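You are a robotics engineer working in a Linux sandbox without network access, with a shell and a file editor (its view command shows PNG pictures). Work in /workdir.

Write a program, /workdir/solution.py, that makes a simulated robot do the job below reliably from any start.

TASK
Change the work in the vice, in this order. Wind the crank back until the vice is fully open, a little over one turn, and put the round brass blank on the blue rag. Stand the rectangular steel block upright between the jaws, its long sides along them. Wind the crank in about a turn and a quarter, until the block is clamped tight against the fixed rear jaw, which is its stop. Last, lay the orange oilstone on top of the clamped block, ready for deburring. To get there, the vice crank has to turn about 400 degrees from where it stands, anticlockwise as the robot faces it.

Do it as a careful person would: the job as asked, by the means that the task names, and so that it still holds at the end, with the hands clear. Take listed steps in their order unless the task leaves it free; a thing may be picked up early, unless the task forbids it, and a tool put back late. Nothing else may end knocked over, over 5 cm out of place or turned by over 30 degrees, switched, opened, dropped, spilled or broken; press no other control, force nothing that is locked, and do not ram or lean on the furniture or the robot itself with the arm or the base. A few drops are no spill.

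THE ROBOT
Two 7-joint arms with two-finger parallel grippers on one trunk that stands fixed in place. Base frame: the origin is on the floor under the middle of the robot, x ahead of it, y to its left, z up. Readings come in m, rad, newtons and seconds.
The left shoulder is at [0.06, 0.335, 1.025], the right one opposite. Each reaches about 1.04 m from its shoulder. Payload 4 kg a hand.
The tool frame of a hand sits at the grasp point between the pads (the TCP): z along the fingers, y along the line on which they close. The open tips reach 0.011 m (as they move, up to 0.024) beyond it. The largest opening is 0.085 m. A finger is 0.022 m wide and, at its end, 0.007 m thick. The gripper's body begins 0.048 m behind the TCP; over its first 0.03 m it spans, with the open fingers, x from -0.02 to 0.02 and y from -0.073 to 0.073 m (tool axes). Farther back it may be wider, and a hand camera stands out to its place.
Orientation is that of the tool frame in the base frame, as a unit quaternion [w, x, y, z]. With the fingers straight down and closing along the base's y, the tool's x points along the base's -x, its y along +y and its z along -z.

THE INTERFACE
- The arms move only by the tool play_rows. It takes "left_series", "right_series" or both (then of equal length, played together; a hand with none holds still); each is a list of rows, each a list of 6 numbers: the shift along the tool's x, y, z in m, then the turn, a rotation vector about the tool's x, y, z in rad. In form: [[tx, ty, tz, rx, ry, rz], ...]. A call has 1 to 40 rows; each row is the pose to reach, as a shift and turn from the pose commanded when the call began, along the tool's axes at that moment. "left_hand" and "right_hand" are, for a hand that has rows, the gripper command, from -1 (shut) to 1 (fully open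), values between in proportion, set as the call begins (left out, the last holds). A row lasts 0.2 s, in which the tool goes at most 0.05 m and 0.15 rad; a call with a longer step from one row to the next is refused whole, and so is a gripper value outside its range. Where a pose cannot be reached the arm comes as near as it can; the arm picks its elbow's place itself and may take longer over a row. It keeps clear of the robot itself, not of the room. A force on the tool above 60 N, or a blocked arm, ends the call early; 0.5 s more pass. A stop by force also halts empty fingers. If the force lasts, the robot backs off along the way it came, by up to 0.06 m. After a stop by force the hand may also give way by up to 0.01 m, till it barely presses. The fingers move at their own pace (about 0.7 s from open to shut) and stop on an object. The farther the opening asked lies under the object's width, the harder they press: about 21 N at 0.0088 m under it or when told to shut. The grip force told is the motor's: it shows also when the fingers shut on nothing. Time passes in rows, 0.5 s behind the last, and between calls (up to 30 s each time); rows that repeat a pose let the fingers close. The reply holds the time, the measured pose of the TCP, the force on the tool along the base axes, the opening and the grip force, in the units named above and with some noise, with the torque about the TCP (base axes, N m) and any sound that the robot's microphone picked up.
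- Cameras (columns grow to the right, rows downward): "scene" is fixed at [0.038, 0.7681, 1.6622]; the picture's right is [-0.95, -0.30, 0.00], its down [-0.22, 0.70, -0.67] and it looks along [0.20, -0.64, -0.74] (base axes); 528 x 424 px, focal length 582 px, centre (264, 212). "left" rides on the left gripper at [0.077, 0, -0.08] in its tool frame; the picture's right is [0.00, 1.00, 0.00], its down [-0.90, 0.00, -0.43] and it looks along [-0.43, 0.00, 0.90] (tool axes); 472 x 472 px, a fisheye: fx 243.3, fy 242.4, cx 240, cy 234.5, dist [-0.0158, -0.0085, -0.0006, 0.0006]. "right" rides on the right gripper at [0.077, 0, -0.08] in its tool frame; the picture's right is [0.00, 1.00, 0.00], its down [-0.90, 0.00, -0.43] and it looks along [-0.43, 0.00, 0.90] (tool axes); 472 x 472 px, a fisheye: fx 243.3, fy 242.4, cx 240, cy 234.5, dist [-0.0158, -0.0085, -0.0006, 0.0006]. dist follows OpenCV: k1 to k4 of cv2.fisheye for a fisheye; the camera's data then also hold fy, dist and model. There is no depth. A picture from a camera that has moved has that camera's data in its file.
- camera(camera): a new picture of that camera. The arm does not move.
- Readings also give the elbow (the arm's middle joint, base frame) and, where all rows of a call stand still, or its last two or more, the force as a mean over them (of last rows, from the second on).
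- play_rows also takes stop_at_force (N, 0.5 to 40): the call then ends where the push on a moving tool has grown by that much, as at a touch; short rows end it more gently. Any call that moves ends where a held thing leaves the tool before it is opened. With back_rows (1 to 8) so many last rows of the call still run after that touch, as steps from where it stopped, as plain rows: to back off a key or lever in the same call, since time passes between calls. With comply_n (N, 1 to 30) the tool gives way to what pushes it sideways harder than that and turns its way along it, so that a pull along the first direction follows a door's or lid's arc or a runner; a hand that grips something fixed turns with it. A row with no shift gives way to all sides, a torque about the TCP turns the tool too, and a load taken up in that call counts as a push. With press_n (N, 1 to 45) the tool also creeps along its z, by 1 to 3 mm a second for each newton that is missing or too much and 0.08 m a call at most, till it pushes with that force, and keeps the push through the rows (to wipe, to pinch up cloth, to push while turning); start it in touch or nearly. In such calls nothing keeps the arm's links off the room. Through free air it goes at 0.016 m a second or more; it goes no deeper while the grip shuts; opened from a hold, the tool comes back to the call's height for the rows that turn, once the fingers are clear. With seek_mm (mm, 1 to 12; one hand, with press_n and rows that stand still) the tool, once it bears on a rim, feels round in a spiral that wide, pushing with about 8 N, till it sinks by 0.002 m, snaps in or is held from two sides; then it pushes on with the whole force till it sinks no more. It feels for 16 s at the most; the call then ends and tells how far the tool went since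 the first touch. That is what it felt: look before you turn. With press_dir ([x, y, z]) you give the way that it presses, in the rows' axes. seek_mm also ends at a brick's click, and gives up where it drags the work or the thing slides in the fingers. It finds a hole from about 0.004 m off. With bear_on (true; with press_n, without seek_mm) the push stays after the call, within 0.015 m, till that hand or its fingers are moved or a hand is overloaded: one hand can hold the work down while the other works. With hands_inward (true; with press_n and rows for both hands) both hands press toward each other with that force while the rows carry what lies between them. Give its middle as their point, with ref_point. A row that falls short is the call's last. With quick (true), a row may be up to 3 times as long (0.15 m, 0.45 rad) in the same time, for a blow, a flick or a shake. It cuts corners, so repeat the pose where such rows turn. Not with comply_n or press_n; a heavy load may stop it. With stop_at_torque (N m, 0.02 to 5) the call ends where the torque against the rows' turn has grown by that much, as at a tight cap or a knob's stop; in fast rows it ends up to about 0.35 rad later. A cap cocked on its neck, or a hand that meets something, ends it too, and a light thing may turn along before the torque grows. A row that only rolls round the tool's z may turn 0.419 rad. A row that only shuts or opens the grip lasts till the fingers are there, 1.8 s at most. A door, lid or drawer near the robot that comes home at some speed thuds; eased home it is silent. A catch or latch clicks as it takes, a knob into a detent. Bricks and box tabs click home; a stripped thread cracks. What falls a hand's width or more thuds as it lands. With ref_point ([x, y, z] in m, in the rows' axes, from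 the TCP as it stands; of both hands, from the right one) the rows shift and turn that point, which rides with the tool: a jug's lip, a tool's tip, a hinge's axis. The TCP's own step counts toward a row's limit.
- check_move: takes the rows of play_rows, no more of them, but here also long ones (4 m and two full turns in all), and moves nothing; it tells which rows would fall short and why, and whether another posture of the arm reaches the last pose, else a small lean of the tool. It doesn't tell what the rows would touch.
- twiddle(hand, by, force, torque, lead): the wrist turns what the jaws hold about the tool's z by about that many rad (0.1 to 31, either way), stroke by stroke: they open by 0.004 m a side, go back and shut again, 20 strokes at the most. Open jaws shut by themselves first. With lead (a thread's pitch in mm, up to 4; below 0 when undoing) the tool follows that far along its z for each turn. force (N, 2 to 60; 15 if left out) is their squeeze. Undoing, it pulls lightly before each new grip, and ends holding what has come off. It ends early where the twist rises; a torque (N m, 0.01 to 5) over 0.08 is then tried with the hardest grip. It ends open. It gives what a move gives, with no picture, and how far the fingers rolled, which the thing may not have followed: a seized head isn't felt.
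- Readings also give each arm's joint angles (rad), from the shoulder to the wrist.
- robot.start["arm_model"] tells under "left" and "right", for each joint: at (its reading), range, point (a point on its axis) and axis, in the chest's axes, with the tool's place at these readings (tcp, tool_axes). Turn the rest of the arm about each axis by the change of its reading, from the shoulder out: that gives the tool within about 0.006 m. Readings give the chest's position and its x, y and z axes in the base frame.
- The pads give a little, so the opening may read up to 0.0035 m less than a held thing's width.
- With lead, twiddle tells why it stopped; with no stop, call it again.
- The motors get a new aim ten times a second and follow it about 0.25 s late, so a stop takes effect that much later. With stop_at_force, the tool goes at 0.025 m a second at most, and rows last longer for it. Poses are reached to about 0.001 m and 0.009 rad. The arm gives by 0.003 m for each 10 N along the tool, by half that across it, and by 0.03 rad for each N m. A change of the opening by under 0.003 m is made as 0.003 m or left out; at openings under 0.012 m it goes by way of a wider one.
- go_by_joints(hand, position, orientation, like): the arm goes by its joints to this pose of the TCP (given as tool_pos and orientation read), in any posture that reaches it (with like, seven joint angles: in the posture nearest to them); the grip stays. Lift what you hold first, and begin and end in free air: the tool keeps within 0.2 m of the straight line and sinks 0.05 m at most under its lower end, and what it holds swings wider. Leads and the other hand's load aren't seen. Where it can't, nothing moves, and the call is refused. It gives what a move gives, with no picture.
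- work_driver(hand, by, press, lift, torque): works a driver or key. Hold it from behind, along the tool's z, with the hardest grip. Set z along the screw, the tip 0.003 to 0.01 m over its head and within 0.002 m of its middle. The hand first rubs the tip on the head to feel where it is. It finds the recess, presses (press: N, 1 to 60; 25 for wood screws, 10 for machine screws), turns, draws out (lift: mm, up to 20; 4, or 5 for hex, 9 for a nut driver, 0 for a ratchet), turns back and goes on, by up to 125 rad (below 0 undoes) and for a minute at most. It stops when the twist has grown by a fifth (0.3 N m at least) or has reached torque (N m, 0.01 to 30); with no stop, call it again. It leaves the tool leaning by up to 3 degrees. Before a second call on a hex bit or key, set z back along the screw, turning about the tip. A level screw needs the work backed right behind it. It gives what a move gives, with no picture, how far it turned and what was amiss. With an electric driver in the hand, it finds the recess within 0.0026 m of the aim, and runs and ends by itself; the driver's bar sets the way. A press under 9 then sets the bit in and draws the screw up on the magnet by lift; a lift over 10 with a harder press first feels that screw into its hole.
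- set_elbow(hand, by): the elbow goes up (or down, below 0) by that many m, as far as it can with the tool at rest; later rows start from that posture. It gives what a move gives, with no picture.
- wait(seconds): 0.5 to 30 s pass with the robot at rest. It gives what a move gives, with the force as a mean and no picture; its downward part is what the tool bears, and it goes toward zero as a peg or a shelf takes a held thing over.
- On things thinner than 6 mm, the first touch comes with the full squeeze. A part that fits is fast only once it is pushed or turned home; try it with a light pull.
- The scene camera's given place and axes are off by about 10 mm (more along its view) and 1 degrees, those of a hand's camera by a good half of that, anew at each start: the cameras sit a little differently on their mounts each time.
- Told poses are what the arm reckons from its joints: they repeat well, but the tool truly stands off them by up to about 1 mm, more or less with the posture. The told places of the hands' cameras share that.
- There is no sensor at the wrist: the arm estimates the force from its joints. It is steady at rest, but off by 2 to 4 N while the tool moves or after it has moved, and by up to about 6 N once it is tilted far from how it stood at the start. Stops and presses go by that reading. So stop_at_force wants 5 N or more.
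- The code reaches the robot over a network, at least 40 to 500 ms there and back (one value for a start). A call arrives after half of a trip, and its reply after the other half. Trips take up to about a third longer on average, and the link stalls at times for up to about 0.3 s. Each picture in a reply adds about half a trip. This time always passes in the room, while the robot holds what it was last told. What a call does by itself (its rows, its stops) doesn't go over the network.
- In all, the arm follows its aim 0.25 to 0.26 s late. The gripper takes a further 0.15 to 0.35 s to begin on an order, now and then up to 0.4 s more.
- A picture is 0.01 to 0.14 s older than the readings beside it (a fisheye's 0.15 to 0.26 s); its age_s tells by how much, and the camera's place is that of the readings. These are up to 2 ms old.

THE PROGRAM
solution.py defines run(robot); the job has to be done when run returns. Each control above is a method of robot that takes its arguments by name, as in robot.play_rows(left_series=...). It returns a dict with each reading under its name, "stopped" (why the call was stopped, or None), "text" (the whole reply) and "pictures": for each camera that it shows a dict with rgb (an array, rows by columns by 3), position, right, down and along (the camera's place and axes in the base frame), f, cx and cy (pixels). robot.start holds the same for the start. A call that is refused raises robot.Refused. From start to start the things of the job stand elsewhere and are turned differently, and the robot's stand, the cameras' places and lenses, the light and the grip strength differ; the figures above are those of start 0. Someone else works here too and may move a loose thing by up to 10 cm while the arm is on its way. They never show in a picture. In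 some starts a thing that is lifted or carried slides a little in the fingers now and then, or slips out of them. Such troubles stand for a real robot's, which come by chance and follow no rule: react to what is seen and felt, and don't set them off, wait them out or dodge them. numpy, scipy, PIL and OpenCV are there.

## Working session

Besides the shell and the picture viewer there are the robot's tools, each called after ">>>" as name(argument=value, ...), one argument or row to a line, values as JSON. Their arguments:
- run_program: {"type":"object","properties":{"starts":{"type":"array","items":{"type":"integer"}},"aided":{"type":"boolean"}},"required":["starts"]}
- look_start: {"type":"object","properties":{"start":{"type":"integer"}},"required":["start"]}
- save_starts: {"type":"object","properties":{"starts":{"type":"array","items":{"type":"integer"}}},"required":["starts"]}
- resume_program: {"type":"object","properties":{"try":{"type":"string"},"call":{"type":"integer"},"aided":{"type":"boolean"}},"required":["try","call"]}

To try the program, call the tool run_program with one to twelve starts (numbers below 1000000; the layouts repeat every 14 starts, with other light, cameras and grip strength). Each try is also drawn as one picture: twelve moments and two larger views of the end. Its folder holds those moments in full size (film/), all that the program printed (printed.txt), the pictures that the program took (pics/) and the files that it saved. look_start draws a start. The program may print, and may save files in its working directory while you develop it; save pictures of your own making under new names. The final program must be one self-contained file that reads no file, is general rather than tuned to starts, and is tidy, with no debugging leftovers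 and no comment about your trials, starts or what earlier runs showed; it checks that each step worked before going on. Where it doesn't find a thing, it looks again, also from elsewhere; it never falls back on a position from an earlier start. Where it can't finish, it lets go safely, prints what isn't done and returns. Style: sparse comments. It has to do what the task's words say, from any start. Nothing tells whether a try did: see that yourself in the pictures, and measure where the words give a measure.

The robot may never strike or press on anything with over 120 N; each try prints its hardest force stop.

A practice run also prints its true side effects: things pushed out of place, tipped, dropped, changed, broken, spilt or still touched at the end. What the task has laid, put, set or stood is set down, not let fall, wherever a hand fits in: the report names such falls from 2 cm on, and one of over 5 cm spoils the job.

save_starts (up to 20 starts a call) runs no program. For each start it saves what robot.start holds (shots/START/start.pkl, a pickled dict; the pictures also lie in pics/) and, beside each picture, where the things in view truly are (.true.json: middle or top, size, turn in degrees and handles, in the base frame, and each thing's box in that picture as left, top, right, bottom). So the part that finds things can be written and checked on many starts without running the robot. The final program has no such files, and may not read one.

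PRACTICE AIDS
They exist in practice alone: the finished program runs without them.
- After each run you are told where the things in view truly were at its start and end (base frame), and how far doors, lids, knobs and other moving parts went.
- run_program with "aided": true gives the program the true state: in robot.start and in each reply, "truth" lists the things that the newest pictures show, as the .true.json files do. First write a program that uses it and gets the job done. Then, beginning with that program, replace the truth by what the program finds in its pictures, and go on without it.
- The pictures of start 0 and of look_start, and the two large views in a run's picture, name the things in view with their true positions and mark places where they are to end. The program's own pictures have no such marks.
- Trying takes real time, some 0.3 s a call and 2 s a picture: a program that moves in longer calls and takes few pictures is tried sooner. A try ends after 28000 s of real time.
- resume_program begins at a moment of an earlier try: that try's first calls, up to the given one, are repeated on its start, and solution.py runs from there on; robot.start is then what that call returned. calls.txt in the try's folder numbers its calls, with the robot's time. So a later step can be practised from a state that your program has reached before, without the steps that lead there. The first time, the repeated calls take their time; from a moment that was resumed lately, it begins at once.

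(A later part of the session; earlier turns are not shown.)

>>> run_program(
  starts=[212,213,214,215,216,217,218,219,220,221,222,223],
  aided=false,
)

```text
start 212: the program ran to its end; ended at 530 s after 223 calls; force stops 0; side effects: none; picture: runs/019_start212/film.png
truly, at the start (base frame, m): vice crank middle [0.316, -0.027, 0.907], turned to 399.6 degrees (shut 0.0, open 3312.0); short brass blank middle [0.423, -0.079, 0.925], turned 135.0 degrees; blue rag middle [0.598, 0.08, 0.863], its own corners [[0.587, 0.221, 0.863], [0.461, 0.066, 0.866], [0.612, -0.059, 0.864], [0.738, 0.091, 0.863]], 100% lying open; milled steel block middle [0.591, -0.177, 0.89], turned -33.0 degrees; vice jaws top [0.404, -0.093, 0.905], turned -135.0 degrees; oilstone middle [0.433, -0.248, 0.872], turned -40.0 degrees; vice jaw middle [0.38, -0.069, 0.922], slid to 0.0056 (shut -0.002, open 0.046); scrap tin middle [0.566, -0.325, 0.89], turned -135.0 degrees; steel offcut middle [0.583, -0.33, 0.869], turned -135.0 degrees; cleaner stop button middle [0.647, -0.091, 0.902], slid to -0.0 (shut 0.0, open 0.004); shut button middle [0.698, -0.295, 1.335], slid to -0.0 (shut 0.0, open 0.004); cleaner start button middle [0.671, -0.066, 0.902], slid to -0.0 (shut 0.0, open 0.004); open button middle [0.736, -0.256, 1.335], slid to -0.0 (shut 0.0, open 0.004); cleaner lid middle [0.795, -0.102, 1.031], turned to -0.0 degrees (shut 0.0, open 104.0); reset button middle [0.775, -0.217, 1.335], slid to -0.0 (shut 0.0, open 0.004); gauge lever middle [0.768, 0.259, 1.157], turned to 0.0 degrees (shut 0.0, open 70.0)
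truly, at the end (base frame, m): vice crank middle [0.309, -0.033, 0.884], turned to 458.0 degrees (shut 0.0, open 3312.0); short brass blank middle [0.6, 0.082, 0.882], turned 150.0 degrees; blue rag middle [0.598, 0.08, 0.863], its own corners [[0.587, 0.221, 0.863], [0.461, 0.066, 0.866], [0.612, -0.059, 0.864], [0.738, 0.091, 0.863]], 100% lying open; milled steel block middle [0.407, -0.095, 0.935], turned 45.0 degrees; vice jaws top [0.404, -0.093, 0.905], turned -135.0 degrees; oilstone middle [0.408, -0.094, 0.977], turned -135.0 degrees
truly, parts that move: vice crank turns from 0 (shut) to 3312 (open) degrees: 399.6 at the start, 0 to 458.1 on the way, 458 at the end; vice jaw slides from -2 (shut) to 46 (open) mm: 5.6 at the start, 0 to 6.4 on the way, 6.4 at the end; cleaner stop button slides from 0 (shut) to 4 (open) mm: -0 at the start, -0 to -0 on the way, -0 at the end; shut button slides from 0 (shut) to 4 (open) mm: -0 at the start, -0 to -0 on the way, -0 at the end; cleaner start button slides from 0 (shut) to 4 (open) mm: -0 at the start, -0 to -0 on the way, -0 at the end; open button slides from 0 (shut) to 4 (open) mm: -0 at the start, -0 to -0 on the way, -0 at the end; cleaner lid turns from 0 (shut) to 104 (open) degrees: -0 at the start, -0 to -0 on the way, -0 at the end; reset button slides from 0 (shut) to 4 (open) mm: -0 at the start, -0 to -0 on the way, -0 at the end
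Done.

start 213: the program ran to its end; ended at 531 s after 228 calls; force stops 0; side effects: none; picture: runs/019_start213/film.png
truly, at the start (base frame, m): vice crank middle [0.316, -0.027, 0.907], turned to 399.6 degrees (shut 0.0, open 3312.0); short brass blank middle [0.423, -0.079, 0.925], turned 135.0 degrees; blue rag middle [0.598, 0.08, 0.863], its own corners [[0.587, 0.221, 0.863], [0.461, 0.066, 0.866], [0.612, -0.059, 0.864], [0.738, 0.091, 0.863]], 100% lying open; milled steel block middle [0.611, -0.229, 0.89], turned -106.0 degrees; vice jaws top [0.404, -0.093, 0.905], turned -135.0 degrees; oilstone middle [0.654, -0.408, 0.872], turned 60.0 degrees; vice jaw middle [0.38, -0.069, 0.922], slid to 0.0056 (shut -0.002, open 0.046); emergency stop middle [0.616, -0.354, 1.335], slid to 0.0 (shut 0.0, open 0.008); gauge lever middle [0.768, 0.259, 1.157], turned to 0.0 degrees (shut 0.0, open 70.0); cleaner timer middle [0.745, 0.016, 0.9], turned to -45.0 degrees (shut -45.0, open 45.0); scrap tin middle [0.566, -0.325, 0.89], turned -135.0 degrees; steel offcut middle [0.561, -0.308, 0.871], turned -135.0 degrees; steel offcut middle [0.583, -0.33, 0.869], turned -135.0 degrees; cleaner power switch middle [0.78, 0.049, 0.898], turned to -22.0 degrees (shut -22.0, open 22.0); cleaner lid middle [0.795, -0.102, 1.031], turned to -0.0 degrees (shut 0.0, open 104.0); gauge probe middle [0.845, 0.258, 1.055], slid to 0.0 (shut 0.0, open 0.105)
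truly, at the end (base frame, m): vice crank middle [0.309, -0.033, 0.884], turned to 458.9 degrees (shut 0.0, open 3312.0); short brass blank middle [0.601, 0.081, 0.882], turned 118.0 degrees; blue rag middle [0.598, 0.08, 0.863], its own corners [[0.587, 0.221, 0.863], [0.461, 0.066, 0.866], [0.612, -0.059, 0.864], [0.738, 0.091, 0.863]], 100% lying open; milled steel block middle [0.405, -0.097, 0.935], turned 45.0 degrees; vice jaws top [0.404, -0.093, 0.905], turned -135.0 degrees; oilstone middle [0.406, -0.097, 0.977], turned -135.0 degrees
truly, parts that move: vice crank turns from 0 (shut) to 3312 (open) degrees: 399.6 at the start, 0 to 459 on the way, 458.9 at the end; vice jaw slides from -2 (shut) to 46 (open) mm: 5.6 at the start, 0 to 6.4 on the way, 6.4 at the end; emergency stop slides from 0 (shut) to 8 (open) mm: 0 at the start, 0 to 0 on the way, 0 at the end; gauge lever turns from 0 (shut) to 70 (open) degrees: 0 at the start, 0 to 0 on the way, 0 at the end; cleaner timer turns from -45 (shut) to 45 (open) degrees: -45 at the start, -45 to -45 on the way, -45 at the end; cleaner power switch turns from -22 (shut) to 22 (open) degrees: -22 at the start, -22 to -22 on the way, -22 at the end; cleaner lid turns from 0 (shut) to 104 (open) degrees: -0 at the start, -0 to -0 on the way, -0 at the end; gauge probe slides from 0 (shut) to 105 (open) mm: 0 at the start, 0 to 0 on the way, 0 at the end
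Done.

start 214: the program ran to its end; ended at 534 s after 250 calls; force stops 0; side effects: none; picture: runs/019_start214/film.png
truly, at the start (base frame, m): vice crank middle [0.392, -0.146, 0.907], turned to 399.6 degrees (shut 0.0, open 3312.0); short brass blank middle [0.505, -0.107, 0.925], turned 180.0 degrees; blue rag middle [0.516, 0.13, 0.863], its own corners [[0.409, 0.221, 0.863], [0.429, 0.023, 0.866], [0.625, 0.04, 0.864], [0.608, 0.236, 0.863]], 100% lying open; milled steel block middle [0.67, -0.035, 0.89], turned -60.0 degrees; vice jaws top [0.502, -0.13, 0.905], turned -90.0 degrees; oilstone middle [0.669, -0.145, 0.872], turned 15.0 degrees; vice jaw middle [0.467, -0.13, 0.922], slid to 0.0056 (shut -0.002, open 0.046); gauge lever middle [0.511, 0.376, 1.157], turned to 0.0 degrees (shut 0.0, open 70.0); cleaner start button middle [0.672, 0.078, 0.902], slid to -0.0 (shut 0.0, open 0.004); cleaner stop button middle [0.672, 0.043, 0.902], slid to -0.0 (shut 0.0, open 0.004); cleaner timer middle [0.665, 0.188, 0.9], turned to -45.0 degrees (shut -45.0, open 45.0); gauge on button middle [0.532, 0.412, 1.093], slid to -0.0 (shut 0.0, open 0.004); cleaner lid middle [0.784, 0.14, 1.031], turned to -0.0 degrees (shut 0.0, open 104.0); cleaner power switch middle [0.667, 0.236, 0.898], turned to -22.0 degrees (shut -22.0, open 22.0); gauge probe middle [0.565, 0.43, 1.055], slid to 0.0 (shut 0.0, open 0.105); gauge zero button middle [0.532, 0.448, 1.093], slid to -0.0 (shut 0.0, open 0.004)
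truly, at the end (base frame, m): vice crank middle [0.392, -0.155, 0.887], turned to 453.3 degrees (shut 0.0, open 3312.0); short brass blank middle [0.517, 0.131, 0.882], turned -150.0 degrees; blue rag middle [0.516, 0.13, 0.863], its own corners [[0.409, 0.221, 0.863], [0.429, 0.023, 0.866], [0.625, 0.04, 0.864], [0.608, 0.236, 0.863]], 100% lying open; milled steel block middle [0.505, -0.13, 0.935], turned -90.0 degrees; vice jaws top [0.502, -0.13, 0.905], turned -90.0 degrees; oilstone middle [0.504, -0.13, 0.977], turned 90.0 degrees; gauge lever middle [0.511, 0.376, 1.157], turned to 0.0 degrees (shut 0.0, open 70.0); gauge probe middle [0.565, 0.43, 1.055], slid to 0.0 (shut 0.0, open 0.105); height gauge middle [0.59, 0.43, 1.047], turned -90.0 degrees
truly, parts that move: vice crank turns from 0 (shut) to 3312 (open) degrees: 399.6 at the start, 0.4 to 453.3 on the way, 453.3 at the end; vice jaw slides from -2 (shut) to 46 (open) mm: 5.6 at the start, 0 to 6.3 on the way, 6.3 at the end; gauge lever turns from 0 (shut) to 70 (open) degrees: 0 at the start, 0 to 0 on the way, 0 at the end; cleaner start button slides from 0 (shut) to 4 (open) mm: -0 at the start, -0 to -0 on the way, -0 at the end; cleaner stop button slides from 0 (shut) to 4 (open) mm: -0 at the start, -0 to -0 on the way, -0 at the end; cleaner timer turns from -45 (shut) to 45 (open) degrees: -45 at the start, -45 to -45 on the way, -45 at the end; gauge on button slides from 0 (shut) to 4 (open) mm: -0 at the start, -0 to -0 on the way, -0 at the end; cleaner lid turns from 0 (shut) to 104 (open) degrees: -0 at the start, -0 to -0 on the way, -0 at the end
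Done.

start 215: the program ran to its end; ended at 560 s after 231 calls; force stops 0; side effects: none; picture: runs/019_start215/film.png
truly, at the start (base frame, m): vice crank middle [0.386, -0.027, 0.907], turned to 399.6 degrees (shut 0.0, open 3312.0); short brass blank middle [0.494, -0.079, 0.925], turned 135.0 degrees; blue rag middle [0.669, 0.08, 0.863], its own corners [[0.657, 0.221, 0.863], [0.532, 0.066, 0.866], [0.682, -0.059, 0.864], [0.809, 0.091, 0.863]], 100% lying open; milled steel block middle [0.668, -0.182, 0.89], turned 112.0 degrees; vice jaws top [0.475, -0.093, 0.905], turned -135.0 degrees; oilstone middle [0.616, -0.121, 0.872], turned -130.0 degrees; vice jaw middle [0.451, -0.069, 0.922], slid to 0.0056 (shut -0.002, open 0.046); emergency stop middle [0.686, -0.354, 1.335], slid to 0.0 (shut 0.0, open 0.008); scrap tin middle [0.636, -0.325, 0.89], turned -135.0 degrees; cleaner stop button middle [0.717, -0.091, 0.902], slid to -0.0 (shut 0.0, open 0.004); steel offcut middle [0.654, -0.33, 0.869], turned -135.0 degrees; gauge lever middle [0.839, 0.259, 1.157], turned to 0.0 degrees (shut 0.0, open 70.0); cleaner timer middle [0.815, 0.016, 0.9], turned to -45.0 degrees (shut -45.0, open 45.0)
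truly, at the end (base frame, m): vice crank middle [0.38, -0.033, 0.884], turned to 458.1 degrees (shut 0.0, open 3312.0); short brass blank middle [0.67, 0.083, 0.882], turned 150.0 degrees; blue rag middle [0.669, 0.08, 0.863], its own corners [[0.657, 0.221, 0.863], [0.532, 0.066, 0.866], [0.683, -0.059, 0.864], [0.809, 0.091, 0.863]], 100% lying open; milled steel block middle [0.478, -0.095, 0.935], turned 45.0 degrees; vice jaws top [0.475, -0.093, 0.905], turned -135.0 degrees; oilstone middle [0.477, -0.095, 0.977], turned -135.0 degrees
truly, parts that move: vice crank turns from 0 (shut) to 3312 (open) degrees: 399.6 at the start, 0.1 to 458.1 on the way, 458.1 at the end; vice jaw slides from -2 (shut) to 46 (open) mm: 5.6 at the start, 0 to 6.4 on the way, 6.4 at the end; emergency stop slides from 0 (shut) to 8 (open) mm: 0 at the start, 0 to 0 on the way, 0 at the end; cleaner stop button slides from 0 (shut) to 4 (open) mm: -0 at the start, -0 to -0 on the way, -0 at the end; gauge lever turns from 0 (shut) to 70 (open) degrees: 0 at the start, 0 to 0 on the way, 0 at the end; cleaner timer turns from -45 (shut) to 45 (open) degrees: -45 at the start, -45 to -45 on the way, -45 at the end; cleaner lid turns from 0 (shut) to 104 (open) degrees: -0 at the start, -0 to -0 on the way, -0 at the end; cleaner power switch turns from -22 (shut) to 22 (open) degrees: -22 at the start, -22 to -22 on the way, -22 at the end
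Done.

start 216: the program ran to its end; ended at 610 s after 266 calls; force stops 0; side effects: none; picture: runs/019_start216/film.png
truly, at the start (base frame, m): vice crank middle [0.351, -0.062, 0.907], turned to 399.6 degrees (shut 0.0, open 3312.0); short brass blank middle [0.458, -0.114, 0.925], turned 135.0 degrees; blue rag middle [0.634, 0.045, 0.863], its own corners [[0.622, 0.185, 0.863], [0.497, 0.031, 0.866], [0.647, -0.095, 0.864], [0.774, 0.055, 0.863]], 100% lying open; milled steel block middle [0.617, -0.163, 0.89], turned -63.0 degrees; vice jaws top [0.44, -0.129, 0.905], turned -135.0 degrees; oilstone middle [0.541, -0.296, 0.872], turned -114.0 degrees; vice jaw middle [0.415, -0.104, 0.922], slid to 0.0056 (shut -0.002, open 0.046)
truly, at the end (base frame, m): vice crank middle [0.345, -0.069, 0.884], turned to 458.5 degrees (shut 0.0, open 3312.0); short brass blank middle [0.637, 0.045, 0.882], turned 149.0 degrees; blue rag middle [0.634, 0.045, 0.863], its own corners [[0.622, 0.185, 0.863], [0.497, 0.031, 0.866], [0.647, -0.095, 0.864], [0.774, 0.055, 0.863]], 100% lying open; milled steel block middle [0.441, -0.132, 0.935], turned -135.0 degrees; vice jaws top [0.44, -0.129, 0.905], turned -135.0 degrees; oilstone middle [0.441, -0.13, 0.977], turned -135.0 degrees
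truly, parts that move: vice crank turns from 0 (shut) to 3312 (open) degrees: 399.6 at the start, 0 to 458.6 on the way, 458.5 at the end; vice jaw slides from -2 (shut) to 46 (open) mm: 5.6 at the start, 0 to 6.4 on the way, 6.4 at the end; shut button slides from 0 (shut) to 4 (open) mm: -0 at the start, -0 to -0 on the way, -0 at the end; cleaner stop button slides from 0 (shut) to 4 (open) mm: -0 at the start, -0 to -0 on the way, -0 at the end; cleaner start button slides from 0 (shut) to 4 (open) mm: -0 at the start, -0 to -0 on the way, -0 at the end; cleaner timer turns from -45 (shut) to 45 (open) degrees: -45 at the start, -45 to -45 on the way, -45 at the end; cleaner lid turns from 0 (shut) to 104 (open) degrees: -0 at the start, -0 to -0 on the way, -0 at the end; cleaner power switch turns from -22 (shut) to 22 (open) degrees: -22 at the start, -22 to -22 on the way, -22 at the end
Could not yet stand the block between the jaws: the block has been moved
Could not yet lay the oilstone on the block: the fingers did not get round the stone
Done.

start 217: the program ran to its end; ended at 552 s after 245 calls; force stops 0; side effects: none; picture: runs/019_start217/film.png
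truly, at the start (base frame, m): vice crank middle [0.292, 0.254, 0.907], turned to 399.6 degrees (shut 0.0, open 3312.0); short brass blank middle [0.405, 0.293, 0.925], turned 180.0 degrees; blue rag middle [0.416, 0.53, 0.863], its own corners [[0.309, 0.621, 0.863], [0.329, 0.423, 0.866], [0.525, 0.44, 0.864], [0.508, 0.636, 0.863]], 100% lying open; milled steel block middle [0.608, 0.338, 0.89], turned 88.0 degrees; vice jaws top [0.402, 0.27, 0.905], turned -90.0 degrees; oilstone middle [0.602, 0.206, 0.872], turned 92.0 degrees; vice jaw middle [0.367, 0.27, 0.922], slid to 0.0056 (shut -0.002, open 0.046); scrap tin middle [0.68, 0.22, 0.89], turned -90.0 degrees; gauge lever middle [0.411, 0.776, 1.157], turned to 0.0 degrees (shut 0.0, open 70.0); cleaner stop button middle [0.572, 0.443, 0.902], slid to -0.0 (shut 0.0, open 0.004)
truly, at the end (base frame, m): vice crank middle [0.292, 0.245, 0.884], turned to 458.2 degrees (shut 0.0, open 3312.0); short brass blank middle [0.42, 0.532, 0.882], turned -151.0 degrees; blue rag middle [0.416, 0.53, 0.863], its own corners [[0.309, 0.621, 0.863], [0.329, 0.423, 0.866], [0.525, 0.44, 0.864], [0.508, 0.636, 0.863]], 100% lying open; milled steel block middle [0.405, 0.27, 0.935], turned 90.0 degrees; vice jaws top [0.402, 0.27, 0.905], turned -90.0 degrees; oilstone middle [0.405, 0.272, 0.977], turned 89.0 degrees
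truly, parts that move: vice crank turns from 0 (shut) to 3312 (open) degrees: 399.6 at the start, 0 to 458.3 on the way, 458.2 at the end; vice jaw slides from -2 (shut) to 46 (open) mm: 5.6 at the start, 0 to 6.4 on the way, 6.4 at the end; gauge lever turns from 0 (shut) to 70 (open) degrees: 0 at the start, 0 to 0 on the way, 0 at the end; cleaner stop button slides from 0 (shut) to 4 (open) mm: -0 at the start, -0 to -0 on the way, -0 at the end; cleaner start button slides from 0 (shut) to 4 (open) mm: -0 at the start, -0 to -0 on the way, -0 at the end; cleaner timer turns from -45 (shut) to 45 (open) degrees: -45 at the start, -45 to -45 on the way, -45 at the end; cleaner lid turns from 0 (shut) to 104 (open) degrees: -0 at the start, -0 to -0 on the way, -0 at the end; cleaner power switch turns from -22 (shut) to 22 (open) degrees: -22 at the start, -22 to -22 on the way, -22 at the end
Done.

start 218: the program ran to its end; ended at 552 s after 247 calls; force stops 0; side effects: none; picture: runs/019_start218/film.png
truly, at the start (base frame, m): vice crank middle [0.292, 0.154, 0.907], turned to 399.6 degrees (shut 0.0, open 3312.0); short brass blank middle [0.405, 0.193, 0.925], turned 180.0 degrees; blue rag middle [0.416, 0.43, 0.863], its own corners [[0.309, 0.521, 0.863], [0.329, 0.323, 0.866], [0.525, 0.341, 0.864], [0.508, 0.536, 0.863]], 100% lying open; milled steel block middle [0.586, 0.251, 0.89], turned -96.0 degrees; vice jaws top [0.402, 0.17, 0.905], turned -90.0 degrees; oilstone middle [0.551, 0.076, 0.872], turned 54.0 degrees; gauge lever middle [0.41, 0.676, 1.157], turned to 0.0 degrees (shut 0.0, open 70.0); gauge on button middle [0.431, 0.712, 1.093], slid to -0.0 (shut 0.0, open 0.004); gauge zero button middle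 [0.431, 0.748, 1.093], slid to -0.0 (shut 0.0, open 0.004); gauge probe middle [0.465, 0.73, 1.055], slid to 0.0 (shut 0.0, open 0.105); vice jaw middle [0.367, 0.17, 0.922], slid to 0.0056 (shut -0.002, open 0.046); cleaner timer middle [0.565, 0.488, 0.9], turned to -45.0 degrees (shut -45.0, open 45.0); cleaner power switch middle [0.567, 0.536, 0.898], turned to -22.0 degrees (shut -22.0, open 22.0); height gauge middle [0.49, 0.73, 1.047], turned -90.0 degrees; cleaner start button middle [0.572, 0.378, 0.902], slid to -0.0 (shut 0.0, open 0.004); cleaner lid middle [0.684, 0.44, 1.031], turned to -0.0 degrees (shut 0.0, open 104.0)
truly, at the end (base frame, m): vice crank middle [0.292, 0.145, 0.884], turned to 458.6 degrees (shut 0.0, open 3312.0); short brass blank middle [0.412, 0.429, 0.882], turned -120.0 degrees; blue rag middle [0.416, 0.43, 0.863], its own corners [[0.309, 0.521, 0.863], [0.329, 0.323, 0.866], [0.525, 0.341, 0.864], [0.508, 0.536, 0.863]], 100% lying open; milled steel block middle [0.405, 0.169, 0.935], turned -90.0 degrees; vice jaws top [0.402, 0.17, 0.905], turned -90.0 degrees; oilstone middle [0.405, 0.17, 0.977], turned 90.0 degrees; gauge lever middle [0.41, 0.676, 1.157], turned to 0.0 degrees (shut 0.0, open 70.0)
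truly, parts that move: vice crank turns from 0 (shut) to 3312 (open) degrees: 399.6 at the start, 0 to 458.7 on the way, 458.6 at the end; gauge lever turns from 0 (shut) to 70 (open) degrees: 0 at the start, 0 to 0 on the way, 0 at the end; gauge on button slides from 0 (shut) to 4 (open) mm: -0 at the start, -0 to -0 on the way, -0 at the end; gauge zero button slides from 0 (shut) to 4 (open) mm: -0 at the start, -0 to -0 on the way, -0 at the end; gauge probe slides from 0 (shut) to 105 (open) mm: 0 at the start, 0 to 0 on the way, 0 at the end; vice jaw slides from -2 (shut) to 46 (open) mm: 5.6 at the start, 0 to 6.4 on the way, 6.4 at the end; cleaner timer turns from -45 (shut) to 45 (open) degrees: -45 at the start, -45 to -45 on the way, -45 at the end; cleaner power switch turns from -22 (shut) to 22 (open) degrees: -22 at the start, -22 to -22 on the way, -22 at the end
Done.

start 219: the program ran to its end; ended at 558 s after 237 calls; force stops 0; side effects: none; picture: runs/019_start219/film.png
truly, at the start (base frame, m): vice crank middle [0.316, -0.027, 0.907], turned to 399.6 degrees (shut 0.0, open 3312.0); short brass blank middle [0.423, -0.079, 0.925], turned 135.0 degrees; blue rag middle [0.598, 0.081, 0.863], its own corners [[0.587, 0.221, 0.863], [0.461, 0.066, 0.866], [0.612, -0.059, 0.864], [0.738, 0.091, 0.863]], 100% lying open; milled steel block middle [0.528, -0.148, 0.89], turned 140.0 degrees; vice jaws top [0.404, -0.093, 0.905], turned -135.0 degrees; oilstone middle [0.418, -0.251, 0.872], turned 115.0 degrees; vice jaw middle [0.38, -0.069, 0.922], slid to 0.0056 (shut -0.002, open 0.046); scrap tin middle [0.566, -0.325, 0.89], turned -135.0 degrees; steel offcut middle [0.553, -0.338, 0.868], turned -135.0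 degrees; steel offcut middle [0.583, -0.33, 0.869], turned -135.0 degrees; cleaner stop button middle [0.647, -0.091, 0.902], slid to -0.0 (shut 0.0, open 0.004); cleaner start button middle [0.671, -0.066, 0.902], slid to -0.0 (shut 0.0, open 0.004); gauge lever middle [0.768, 0.259, 1.157], turned to 0.0 degrees (shut 0.0, open 70.0)
truly, at the end (base frame, m): vice crank middle [0.309, -0.033, 0.884], turned to 458.5 degrees (shut 0.0, open 3312.0); short brass blank middle [0.595, 0.087, 0.882], turned 150.0 degrees; blue rag middle [0.598, 0.081, 0.863], its own corners [[0.587, 0.221, 0.863], [0.461, 0.066, 0.866], [0.612, -0.059, 0.864], [0.738, 0.091, 0.863]], 100% lying open; milled steel block middle [0.407, -0.095, 0.935], turned 45.0 degrees; vice jaws top [0.404, -0.093, 0.905], turned -135.0 degrees; oilstone middle [0.408, -0.094, 0.977], turned 45.0 degrees
truly, parts that move: vice crank turns from 0 (shut) to 3312 (open) degrees: 399.6 at the start, -0 to 458.6 on the way, 458.5 at the end; vice jaw slides from -2 (shut) to 46 (open) mm: 5.6 at the start, 0 to 6.4 on the way, 6.4 at the end; cleaner stop button slides from 0 (shut) to 4 (open) mm: -0 at the start, -0 to -0 on the way, -0 at the end; cleaner start button slides from 0 (shut) to 4 (open) mm: -0 at the start, -0 to -0 on the way, -0 at the end; gauge lever turns from 0 (shut) to 70 (open) degrees: 0 at the start, 0 to 0 on the way, 0 at the end; cleaner timer turns from -45 (shut) to 45 (open) degrees: -45 at the start, -45 to -45 on the way, -45 at the end; cleaner lid turns from 0 (shut) to 104 (open) degrees: -0 at the start, -0 to -0 on the way, -0 at the end; cleaner power switch turns from -22 (shut) to 22 (open) degrees: -22 at the start, -22 to -22 on the way, -22 at the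 end
Done.

start 220: the program ran to its end; ended at 585 s after 256 calls; force stops 0; side effects: none; picture: runs/019_start220/film.png
truly, at the start (base frame, m): vice crank middle [0.316, -0.027, 0.907], turned to 399.6 degrees (shut 0.0, open 3312.0); short brass blank middle [0.423, -0.079, 0.925], turned 135.0 degrees; blue rag middle [0.598, 0.081, 0.863], its own corners [[0.587, 0.221, 0.863], [0.461, 0.066, 0.866], [0.612, -0.059, 0.864], [0.738, 0.091, 0.863]], 100% lying open; milled steel block middle [0.614, -0.172, 0.89], turned 151.0 degrees; vice jaws top [0.404, -0.093, 0.905], turned -135.0 degrees; oilstone middle [0.608, -0.418, 0.872], turned 60.0 degrees; vice jaw middle [0.38, -0.069, 0.922], slid to 0.0056 (shut -0.002, open 0.046); scrap tin middle [0.566, -0.325, 0.89], turned -135.0 degrees; steel offcut middle [0.561, -0.308, 0.871], turned -135.0 degrees; steel offcut middle [0.583, -0.33, 0.869], turned -135.0 degrees; cleaner stop button middle [0.647, -0.091, 0.902], slid to -0.0 (shut 0.0, open 0.004); cleaner start button middle [0.671, -0.066, 0.902], slid to -0.0 (shut 0.0, open 0.004); gauge lever middle [0.768, 0.259, 1.157], turned to 0.0 degrees (shut 0.0, open 70.0)
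truly, at the end (base frame, m): vice crank middle [0.309, -0.033, 0.885], turned to 457.0 degrees (shut 0.0, open 3312.0); short brass blank middle [0.595, 0.081, 0.882], turned 150.0 degrees; blue rag middle [0.598, 0.081, 0.863], its own corners [[0.587, 0.221, 0.863], [0.461, 0.066, 0.866], [0.612, -0.059, 0.864], [0.738, 0.091, 0.863]], 100% lying open; milled steel block middle [0.407, -0.095, 0.935], turned -135.0 degrees; vice jaws top [0.404, -0.093, 0.905], turned -135.0 degrees; oilstone middle [0.406, -0.097, 0.977], turned -134.0 degrees
truly, parts that move: vice crank turns from 0 (shut) to 3312 (open) degrees: 399.6 at the start, 0 to 458.7 on the way, 457 at the end; vice jaw slides from -2 (shut) to 46 (open) mm: 5.6 at the start, 0 to 6.4 on the way, 6.3 at the end; cleaner stop button slides from 0 (shut) to 4 (open) mm: -0 at the start, -0 to -0 on the way, -0 at the end; cleaner start button slides from 0 (shut) to 4 (open) mm: -0 at the start, -0 to -0 on the way, -0 at the end; gauge lever turns from 0 (shut) to 70 (open) degrees: 0 at the start, 0 to 0 on the way, 0 at the end; cleaner timer turns from -45 (shut) to 45 (open) degrees: -45 at the start, -45 to -45 on the way, -45 at the end; cleaner lid turns from 0 (shut) to 104 (open) degrees: -0 at the start, -0 to -0 on the way, -0 at the end; cleaner power switch turns from -22 (shut) to 22 (open) degrees: -22 at the start, -22 to -22 on the way, -22 at the end
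Could not yet lay the oilstone on the block: the stone has been moved
Done.

start 221: the program ran to its end; ended at 639 s after 272 calls; force stops 0; side effects: none; picture: runs/019_start221/film.png
truly, at the start (base frame, m): vice crank middle [0.242, -0.196, 0.907], turned to 399.6 degrees (shut 0.0, open 3312.0); short brass blank middle [0.355, -0.157, 0.925], turned 180.0 degrees; blue rag middle [0.366, 0.08, 0.863], its own corners [[0.259, 0.171, 0.863], [0.279, -0.027, 0.866], [0.475, -0.01, 0.864], [0.458, 0.186, 0.863]], 100% lying open; milled steel block middle [0.503, -0.092, 0.89], turned -54.0 degrees; vice jaws top [0.352, -0.18, 0.905], turned -90.0 degrees; oilstone middle [0.557, -0.243, 0.872], turned 89.0 degrees; cleaner lid middle [0.634, 0.09, 1.031], turned to -0.0 degrees (shut 0.0, open 104.0); cleaner start button middle [0.522, 0.028, 0.902], slid to -0.0 (shut 0.0, open 0.004); cleaner stop button middle [0.522, -0.007, 0.902], slid to -0.0 (shut 0.0, open 0.004); gauge lever middle [0.361, 0.326, 1.157], turned to 0.0 degrees (shut 0.0, open 70.0); cleaner timer middle [0.515, 0.138, 0.9], turned to -45.0 degrees (shut -45.0, open 45.0); vice jaw middle [0.317, -0.18, 0.922], slid to 0.0056 (shut -0.002, open 0.046); ultrasonic cleaner middle [0.64, 0.09, 0.944], turned -90.0 degrees; cleaner power switch middle [0.517, 0.186, 0.898], turned to -22.0 degrees (shut -22.0, open 22.0); gauge on button middle [0.382, 0.362, 1.093], slid to -0.0 (shut 0.0, open 0.004); emergency stop middle [0.686, -0.215, 1.335], slid to 0.0 (shut 0.0, open 0.008)
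truly, at the end (base frame, m): vice crank middle [0.242, -0.205, 0.887], turned to 453.2 degrees (shut 0.0, open 3312.0); short brass blank middle [0.364, 0.08, 0.882], turned -150.0 degrees; blue rag middle [0.366, 0.08, 0.863], its own corners [[0.259, 0.171, 0.863], [0.279, -0.027, 0.866], [0.475, -0.01, 0.864], [0.458, 0.186, 0.863]], 100% lying open; milled steel block middle [0.355, -0.18, 0.935], turned -90.0 degrees; vice jaws top [0.352, -0.18, 0.905], turned -90.0 degrees; oilstone middle [0.355, -0.18, 0.977], turned -90.0 degrees; gauge lever middle [0.361, 0.326, 1.157], turned to 0.0 degrees (shut 0.0, open 70.0); gauge probe middle [0.415, 0.38, 1.055], slid to 0.0 (shut 0.0, open 0.105)
truly, parts that move: vice crank turns from 0 (shut) to 3312 (open) degrees: 399.6 at the start, -0 to 453.3 on the way, 453.2 at the end; cleaner lid turns from 0 (shut) to 104 (open) degrees: -0 at the start, -0 to -0 on the way, -0 at the end; cleaner start button slides from 0 (shut) to 4 (open) mm: -0 at the start, -0 to -0 on the way, -0 at the end; cleaner stop button slides from 0 (shut) to 4 (open) mm: -0 at the start, -0 to -0 on the way, -0 at the end; gauge lever turns from 0 (shut) to 70 (open) degrees: 0 at the start, 0 to 0 on the way, 0 at the end; cleaner timer turns from -45 (shut) to 45 (open) degrees: -45 at the start, -45 to -45 on the way, -45 at the end; vice jaw slides from -2 (shut) to 46 (open) mm: 5.6 at the start, 0 to 6.3 on the way, 6.3 at the end; cleaner power switch turns from -22 (shut) to 22 (open) degrees: -22 at the start, -22 to -22 on the way, -22 at the end
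Done.

start 222: the program ran to its end; ended at 636 s after 276 calls; force stops 0; side effects: none; picture: runs/019_start222/film.png
truly, at the start (base frame, m): vice crank middle [0.292, 0.254, 0.907], turned to 399.6 degrees (shut 0.0, open 3312.0); short brass blank middle [0.405, 0.293, 0.925], turned 180.0 degrees; blue rag middle [0.416, 0.53, 0.863], its own corners [[0.309, 0.621, 0.863], [0.329, 0.423, 0.866], [0.525, 0.44, 0.864], [0.508, 0.636, 0.863]], 100% lying open; milled steel block middle [0.542, 0.324, 0.89], turned -127.0 degrees; vice jaws top [0.402, 0.27, 0.905], turned -90.0 degrees; oilstone middle [0.697, 0.363, 0.872], turned -42.0 degrees; vice jaw middle [0.367, 0.27, 0.922], slid to 0.0056 (shut -0.002, open 0.046); cleaner stop button middle [0.572, 0.443, 0.902], slid to -0.0 (shut 0.0, open 0.004); cleaner start button middle [0.572, 0.478, 0.902], slid to -0.0 (shut 0.0, open 0.004); cleaner lid middle [0.684, 0.54, 1.031], turned to -0.0 degrees (shut 0.0, open 104.0); cleaner timer middle [0.565, 0.588, 0.9], turned to -45.0 degrees (shut -45.0, open 45.0); gauge lever middle [0.411, 0.776, 1.157], turned to 0.0 degrees (shut 0.0, open 70.0); cleaner power switch middle [0.567, 0.636, 0.898], turned to -22.0 degrees (shut -22.0, open 22.0); ultrasonic cleaner middle [0.69, 0.54, 0.944], turned -90.0 degrees; gauge on button middle [0.432, 0.812, 1.093], slid to -0.0 (shut 0.0, open 0.004); steel offcut middle [0.664, 0.229, 0.871], turned -90.0 degrees
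truly, at the end (base frame, m): vice crank middle [0.292, 0.245, 0.884], turned to 459.7 degrees (shut 0.0, open 3312.0); short brass blank middle [0.414, 0.533, 0.882], turned -150.0 degrees; blue rag middle [0.416, 0.53, 0.863], its own corners [[0.309, 0.621, 0.863], [0.329, 0.423, 0.866], [0.525, 0.44, 0.864], [0.508, 0.636, 0.863]], 100% lying open; milled steel block middle [0.405, 0.27, 0.935], turned -90.0 degrees; vice jaws top [0.402, 0.27, 0.905], turned -90.0 degrees; oilstone middle [0.405, 0.269, 0.977], turned -90.0 degrees; gauge lever middle [0.411, 0.776, 1.157], turned to 0.0 degrees (shut 0.0, open 70.0)
truly, parts that move: vice crank turns from 0 (shut) to 3312 (open) degrees: 399.6 at the start, -0 to 459.7 on the way, 459.7 at the end; vice jaw slides from -2 (shut) to 46 (open) mm: 5.6 at the start, -0 to 6.4 on the way, 6.4 at the end; cleaner stop button slides from 0 (shut) to 4 (open) mm: -0 at the start, -0 to -0 on the way, -0 at the end; cleaner start button slides from 0 (shut) to 4 (open) mm: -0 at the start, -0 to -0 on the way, -0 at the end; cleaner lid turns from 0 (shut) to 104 (open) degrees: -0 at the start, -0 to -0 on the way, -0 at the end; cleaner timer turns from -45 (shut) to 45 (open) degrees: -45 at the start, -45 to -45 on the way, -45 at the end; gauge lever turns from 0 (shut) to 70 (open) degrees: 0 at the start, 0 to 0 on the way, 0 at the end; cleaner power switch turns from -22 (shut) to 22 (open) degrees: -22 at the start, -22 to -22 on the way, -22 at the end
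Could not yet put the blank on the rag: the blank is not in the fingers
Done.

start 223: the program ran to its end; ended at 623 s after 259 calls; force stops 0; side effects: none; picture: runs/019_start223/film.png
truly, at the start (base frame, m): vice crank middle [0.457, 0.044, 0.907], turned to 399.6 degrees (shut 0.0, open 3312.0); short brass blank middle [0.564, -0.008, 0.925], turned 135.0 degrees; blue rag middle [0.74, 0.151, 0.863], its own corners [[0.728, 0.292, 0.863], [0.603, 0.137, 0.866], [0.753, 0.011, 0.864], [0.88, 0.161, 0.863]], 100% lying open; milled steel block middle [0.751, -0.138, 0.89], turned -171.0 degrees; vice jaws top [0.546, -0.023, 0.905], turned -135.0 degrees; oilstone middle [0.632, -0.131, 0.872], turned 79.0 degrees; vice jaw middle [0.521, 0.002, 0.922], slid to 0.0056 (shut -0.002, open 0.046); scrap tin middle [0.707, -0.254, 0.89], turned -135.0 degrees; steel offcut middle [0.694, -0.267, 0.868], turned -135.0 degrees; steel offcut middle [0.725, -0.259, 0.869], turned -135.0 degrees; cleaner stop button middle [0.788, -0.02, 0.902], slid to -0.0 (shut 0.0, open 0.004)
truly, at the end (base frame, m): vice crank middle [0.451, 0.037, 0.884], turned to 459.2 degrees (shut 0.0, open 3312.0); short brass blank middle [0.737, 0.156, 0.882], turned 150.0 degrees; blue rag middle [0.74, 0.151, 0.863], its own corners [[0.728, 0.291, 0.863], [0.603, 0.137, 0.866], [0.753, 0.011, 0.864], [0.88, 0.162, 0.863]], 100% lying open; milled steel block middle [0.549, -0.024, 0.935], turned -135.0 degrees; vice jaws top [0.546, -0.023, 0.905], turned -135.0 degrees; oilstone middle [0.549, -0.025, 0.977], turned 45.0 degrees
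truly, parts that move: vice crank turns from 0 (shut) to 3312 (open) degrees: 399.6 at the start, 0 to 459.3 on the way, 459.2 at the end; vice jaw slides from -2 (shut) to 46 (open) mm: 5.6 at the start, 0 to 6.4 on the way, 6.4 at the end; cleaner stop button slides from 0 (shut) to 4 (open) mm: -0 at the start, -0 to -0 on the way, -0 at the end; cleaner start button slides from 0 (shut) to 4 (open) mm: -0 at the start, -0 to -0 on the way, -0 at the end; cleaner timer turns from -45 (shut) to 45 (open) degrees: -45 at the start, -45 to -45 on the way, -45 at the end; cleaner lid turns from 0 (shut) to 104 (open) degrees: -0 at the start, -0 to -0 on the way, -0 at the end; cleaner power switch turns from -22 (shut) to 22 (open) degrees: -22 at the start, -22 to -22 on the way, -22 at the end; cabinet door turns from 0 (shut) to 115 (open) degrees: 0 at the start, 0 to 0 on the way, 0 at the end
Could not yet stand the block between the jaws: the fingers did not get round the block
Done.
```

View /workdir/runs/019_start222/film.png

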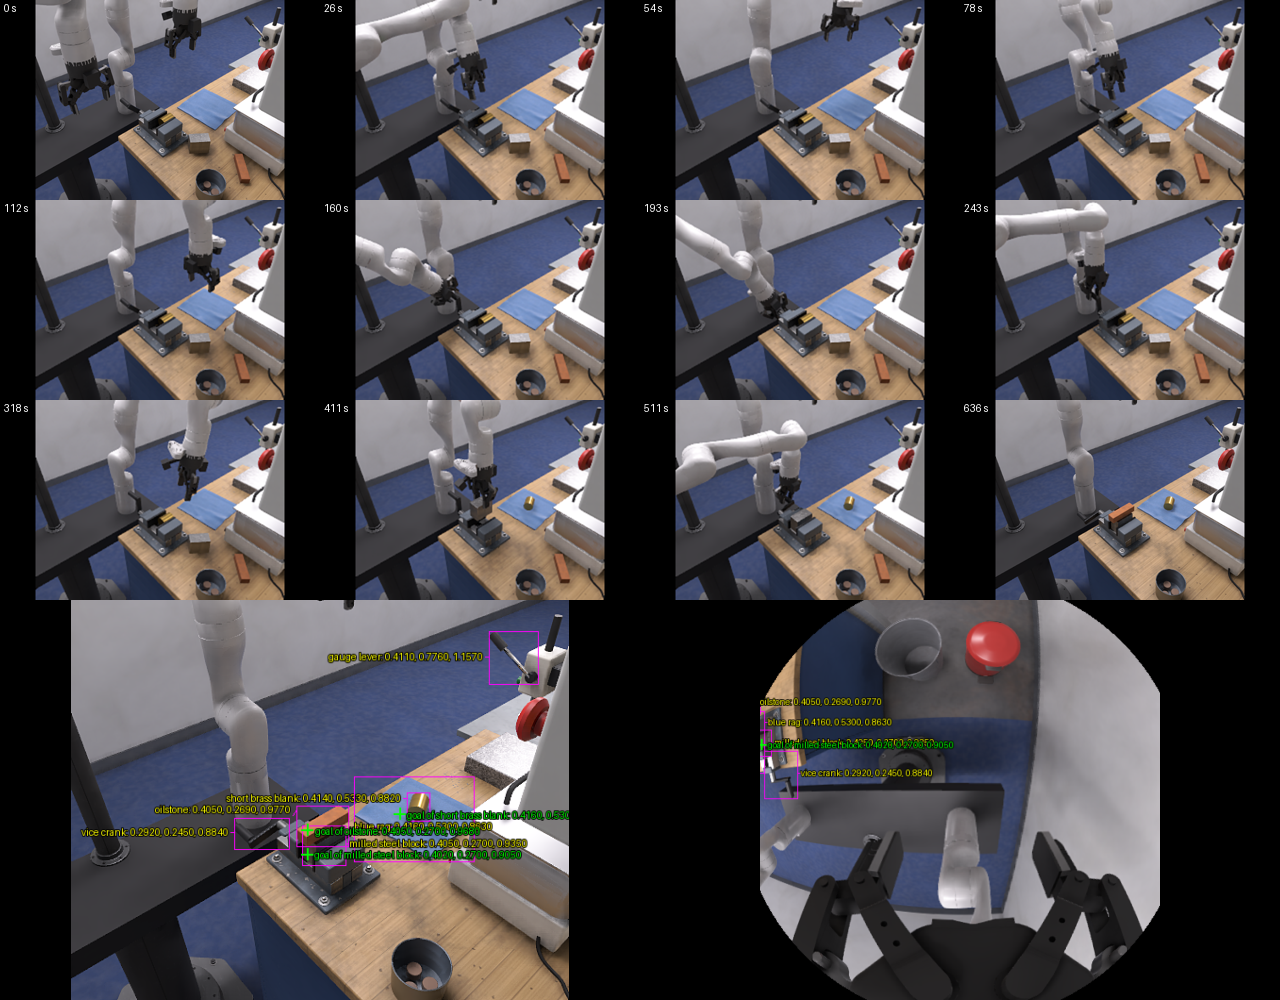

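View /workdir/runs/019_start216/film.png

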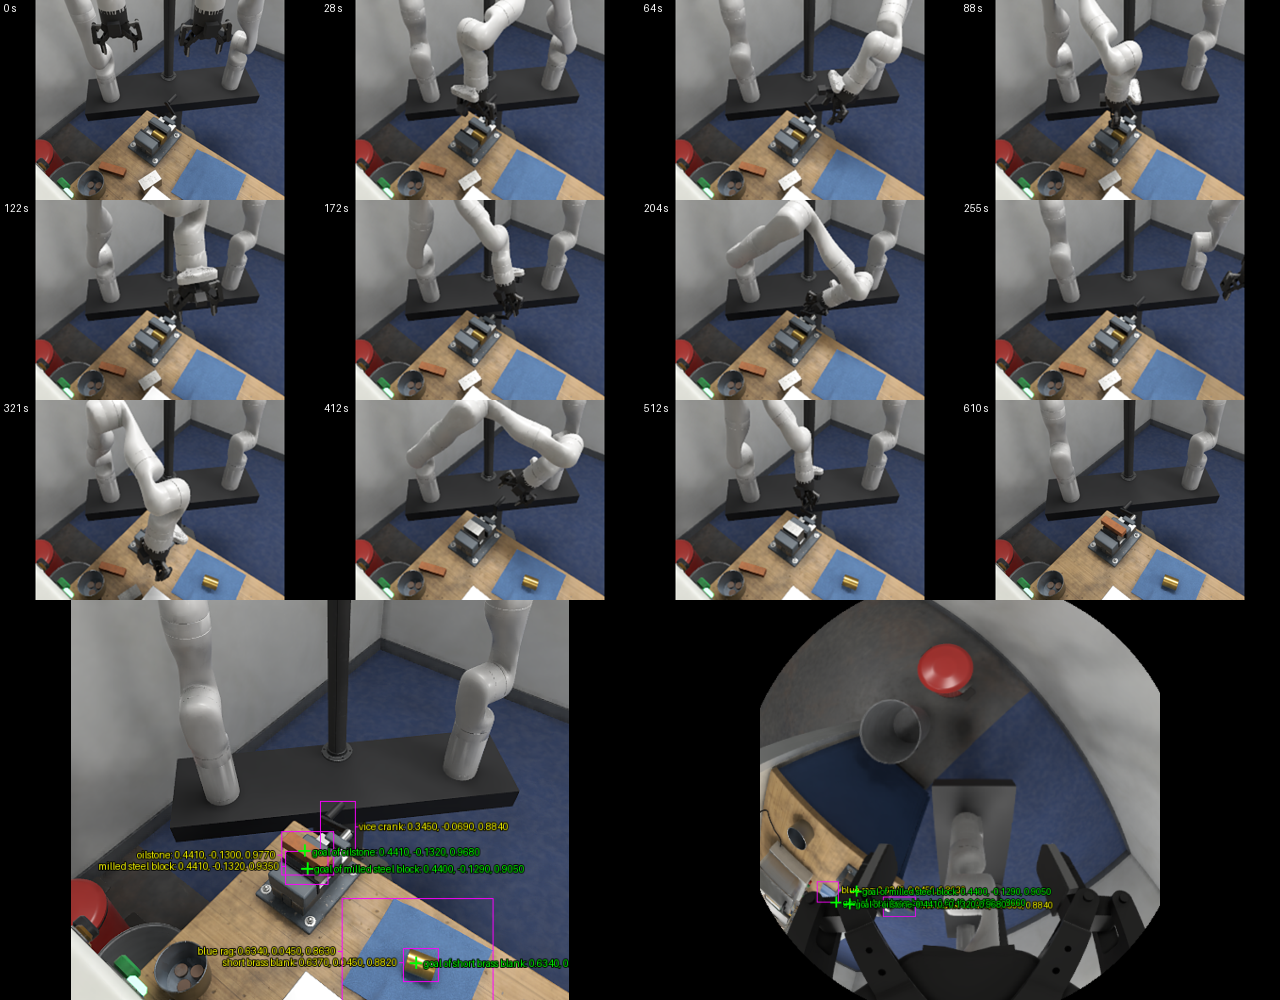

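View /workdir/runs/019_start223/film.png

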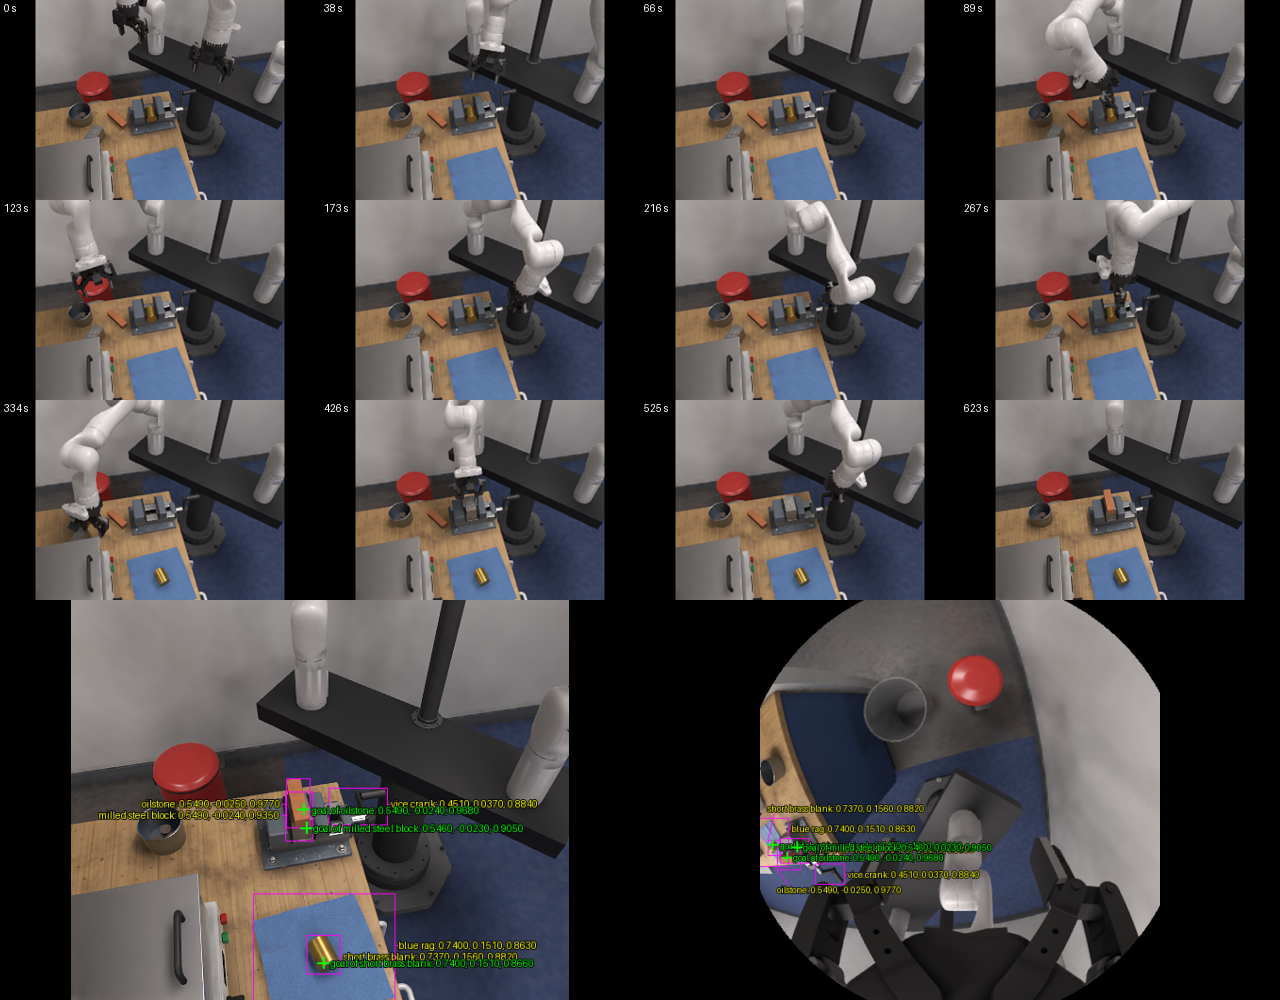

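```bash
cd /workdir && ls runs/019_start222 && head -c 1500 runs/019_start222/calls.txt; echo; for s in 216 222 223; do echo "== $s"; grep -niE "stop|thud|sound|left the|slip" runs/019_start$s/calls.txt | cut -c1-220 | head -40; done; grep -n "not in the fingers\|did not get round" solution.py
```

```text
calls.txt
film
film.png
pics
printed.txt
solution.py
1 1.1 s wait
2 1.2 s camera
3 10.1 s go_by_joints
4 15.1 s go_by_joints
5 19.3 s go_by_joints
6 20.1 s play_rows
7 20.2 s camera
8 24.8 s go_by_joints
9 25.6 s play_rows
10 25.7 s camera
11 28.5 s go_by_joints
12 29.3 s play_rows
13 29.5 s camera
14 33.7 s go_by_joints
15 37.5 s go_by_joints
16 38.3 s play_rows
17 38.4 s camera
18 41.0 s go_by_joints
19 43.4 s go_by_joints
20 44.2 s play_rows
21 44.3 s camera
22 46.7 s go_by_joints
23 49.0 s go_by_joints
24 53.5 s go_by_joints
25 58.1 s go_by_joints
26 58.9 s play_rows
27 59.0 s camera
28 61.1 s go_by_joints
29 63.1 s go_by_joints
30 63.9 s play_rows
31 64.0 s camera
32 67.7 s go_by_joints
33 71.1 s go_by_joints
34 71.9 s play_rows
35 72.0 s camera
36 75.5 s go_by_joints
37 78.4 s go_by_joints
38 79.2 s play_rows
39 79.3 s camera
40 91.2 s go_by_joints
41 92.0 s play_rows
42 92.1 s camera
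43 100.9 s go_by_joints
44 101.7 s play_rows
45 101.8 s camera
46 106.3 s go_by_joints
47 107.1 s play_rows
48 107.2 s camera
49 112.2 s go_by_joints
50 113.0 s play_rows
51 113.1 s camera
52 135.6 s go_by_joints
53 138.5 s go_by_joints
54 142.8 s go_by_joints
55 146.8 s go_by_joints
56 148.4 s play_rows
57 151.6 s play_rows
58 153.0 s play_rows
59 156.0 s play_rows
60 157.7 s play_rows
61 160.4 s play_rows
62 161.6 s play_rows
63 164.6 s play_rows
64 166.2 s play_rows
65 168.5 s play_rows
66 169.9 s play_rows
67 172.9 s play_rows
68 174.6 s play_rows
69 177.1 s play_rows
70 178.5 s play_rows
71 181.5 s play_rows
72 183.1 s play_rows
73 185.
== 216
== 222
== 223
1444:            raise Trouble("the handle is not in the fingers")
1588:            raise Trouble(f"the {name} is not in the fingers")
1598:            raise Trouble(f"the fingers did not get round the {name}")
```

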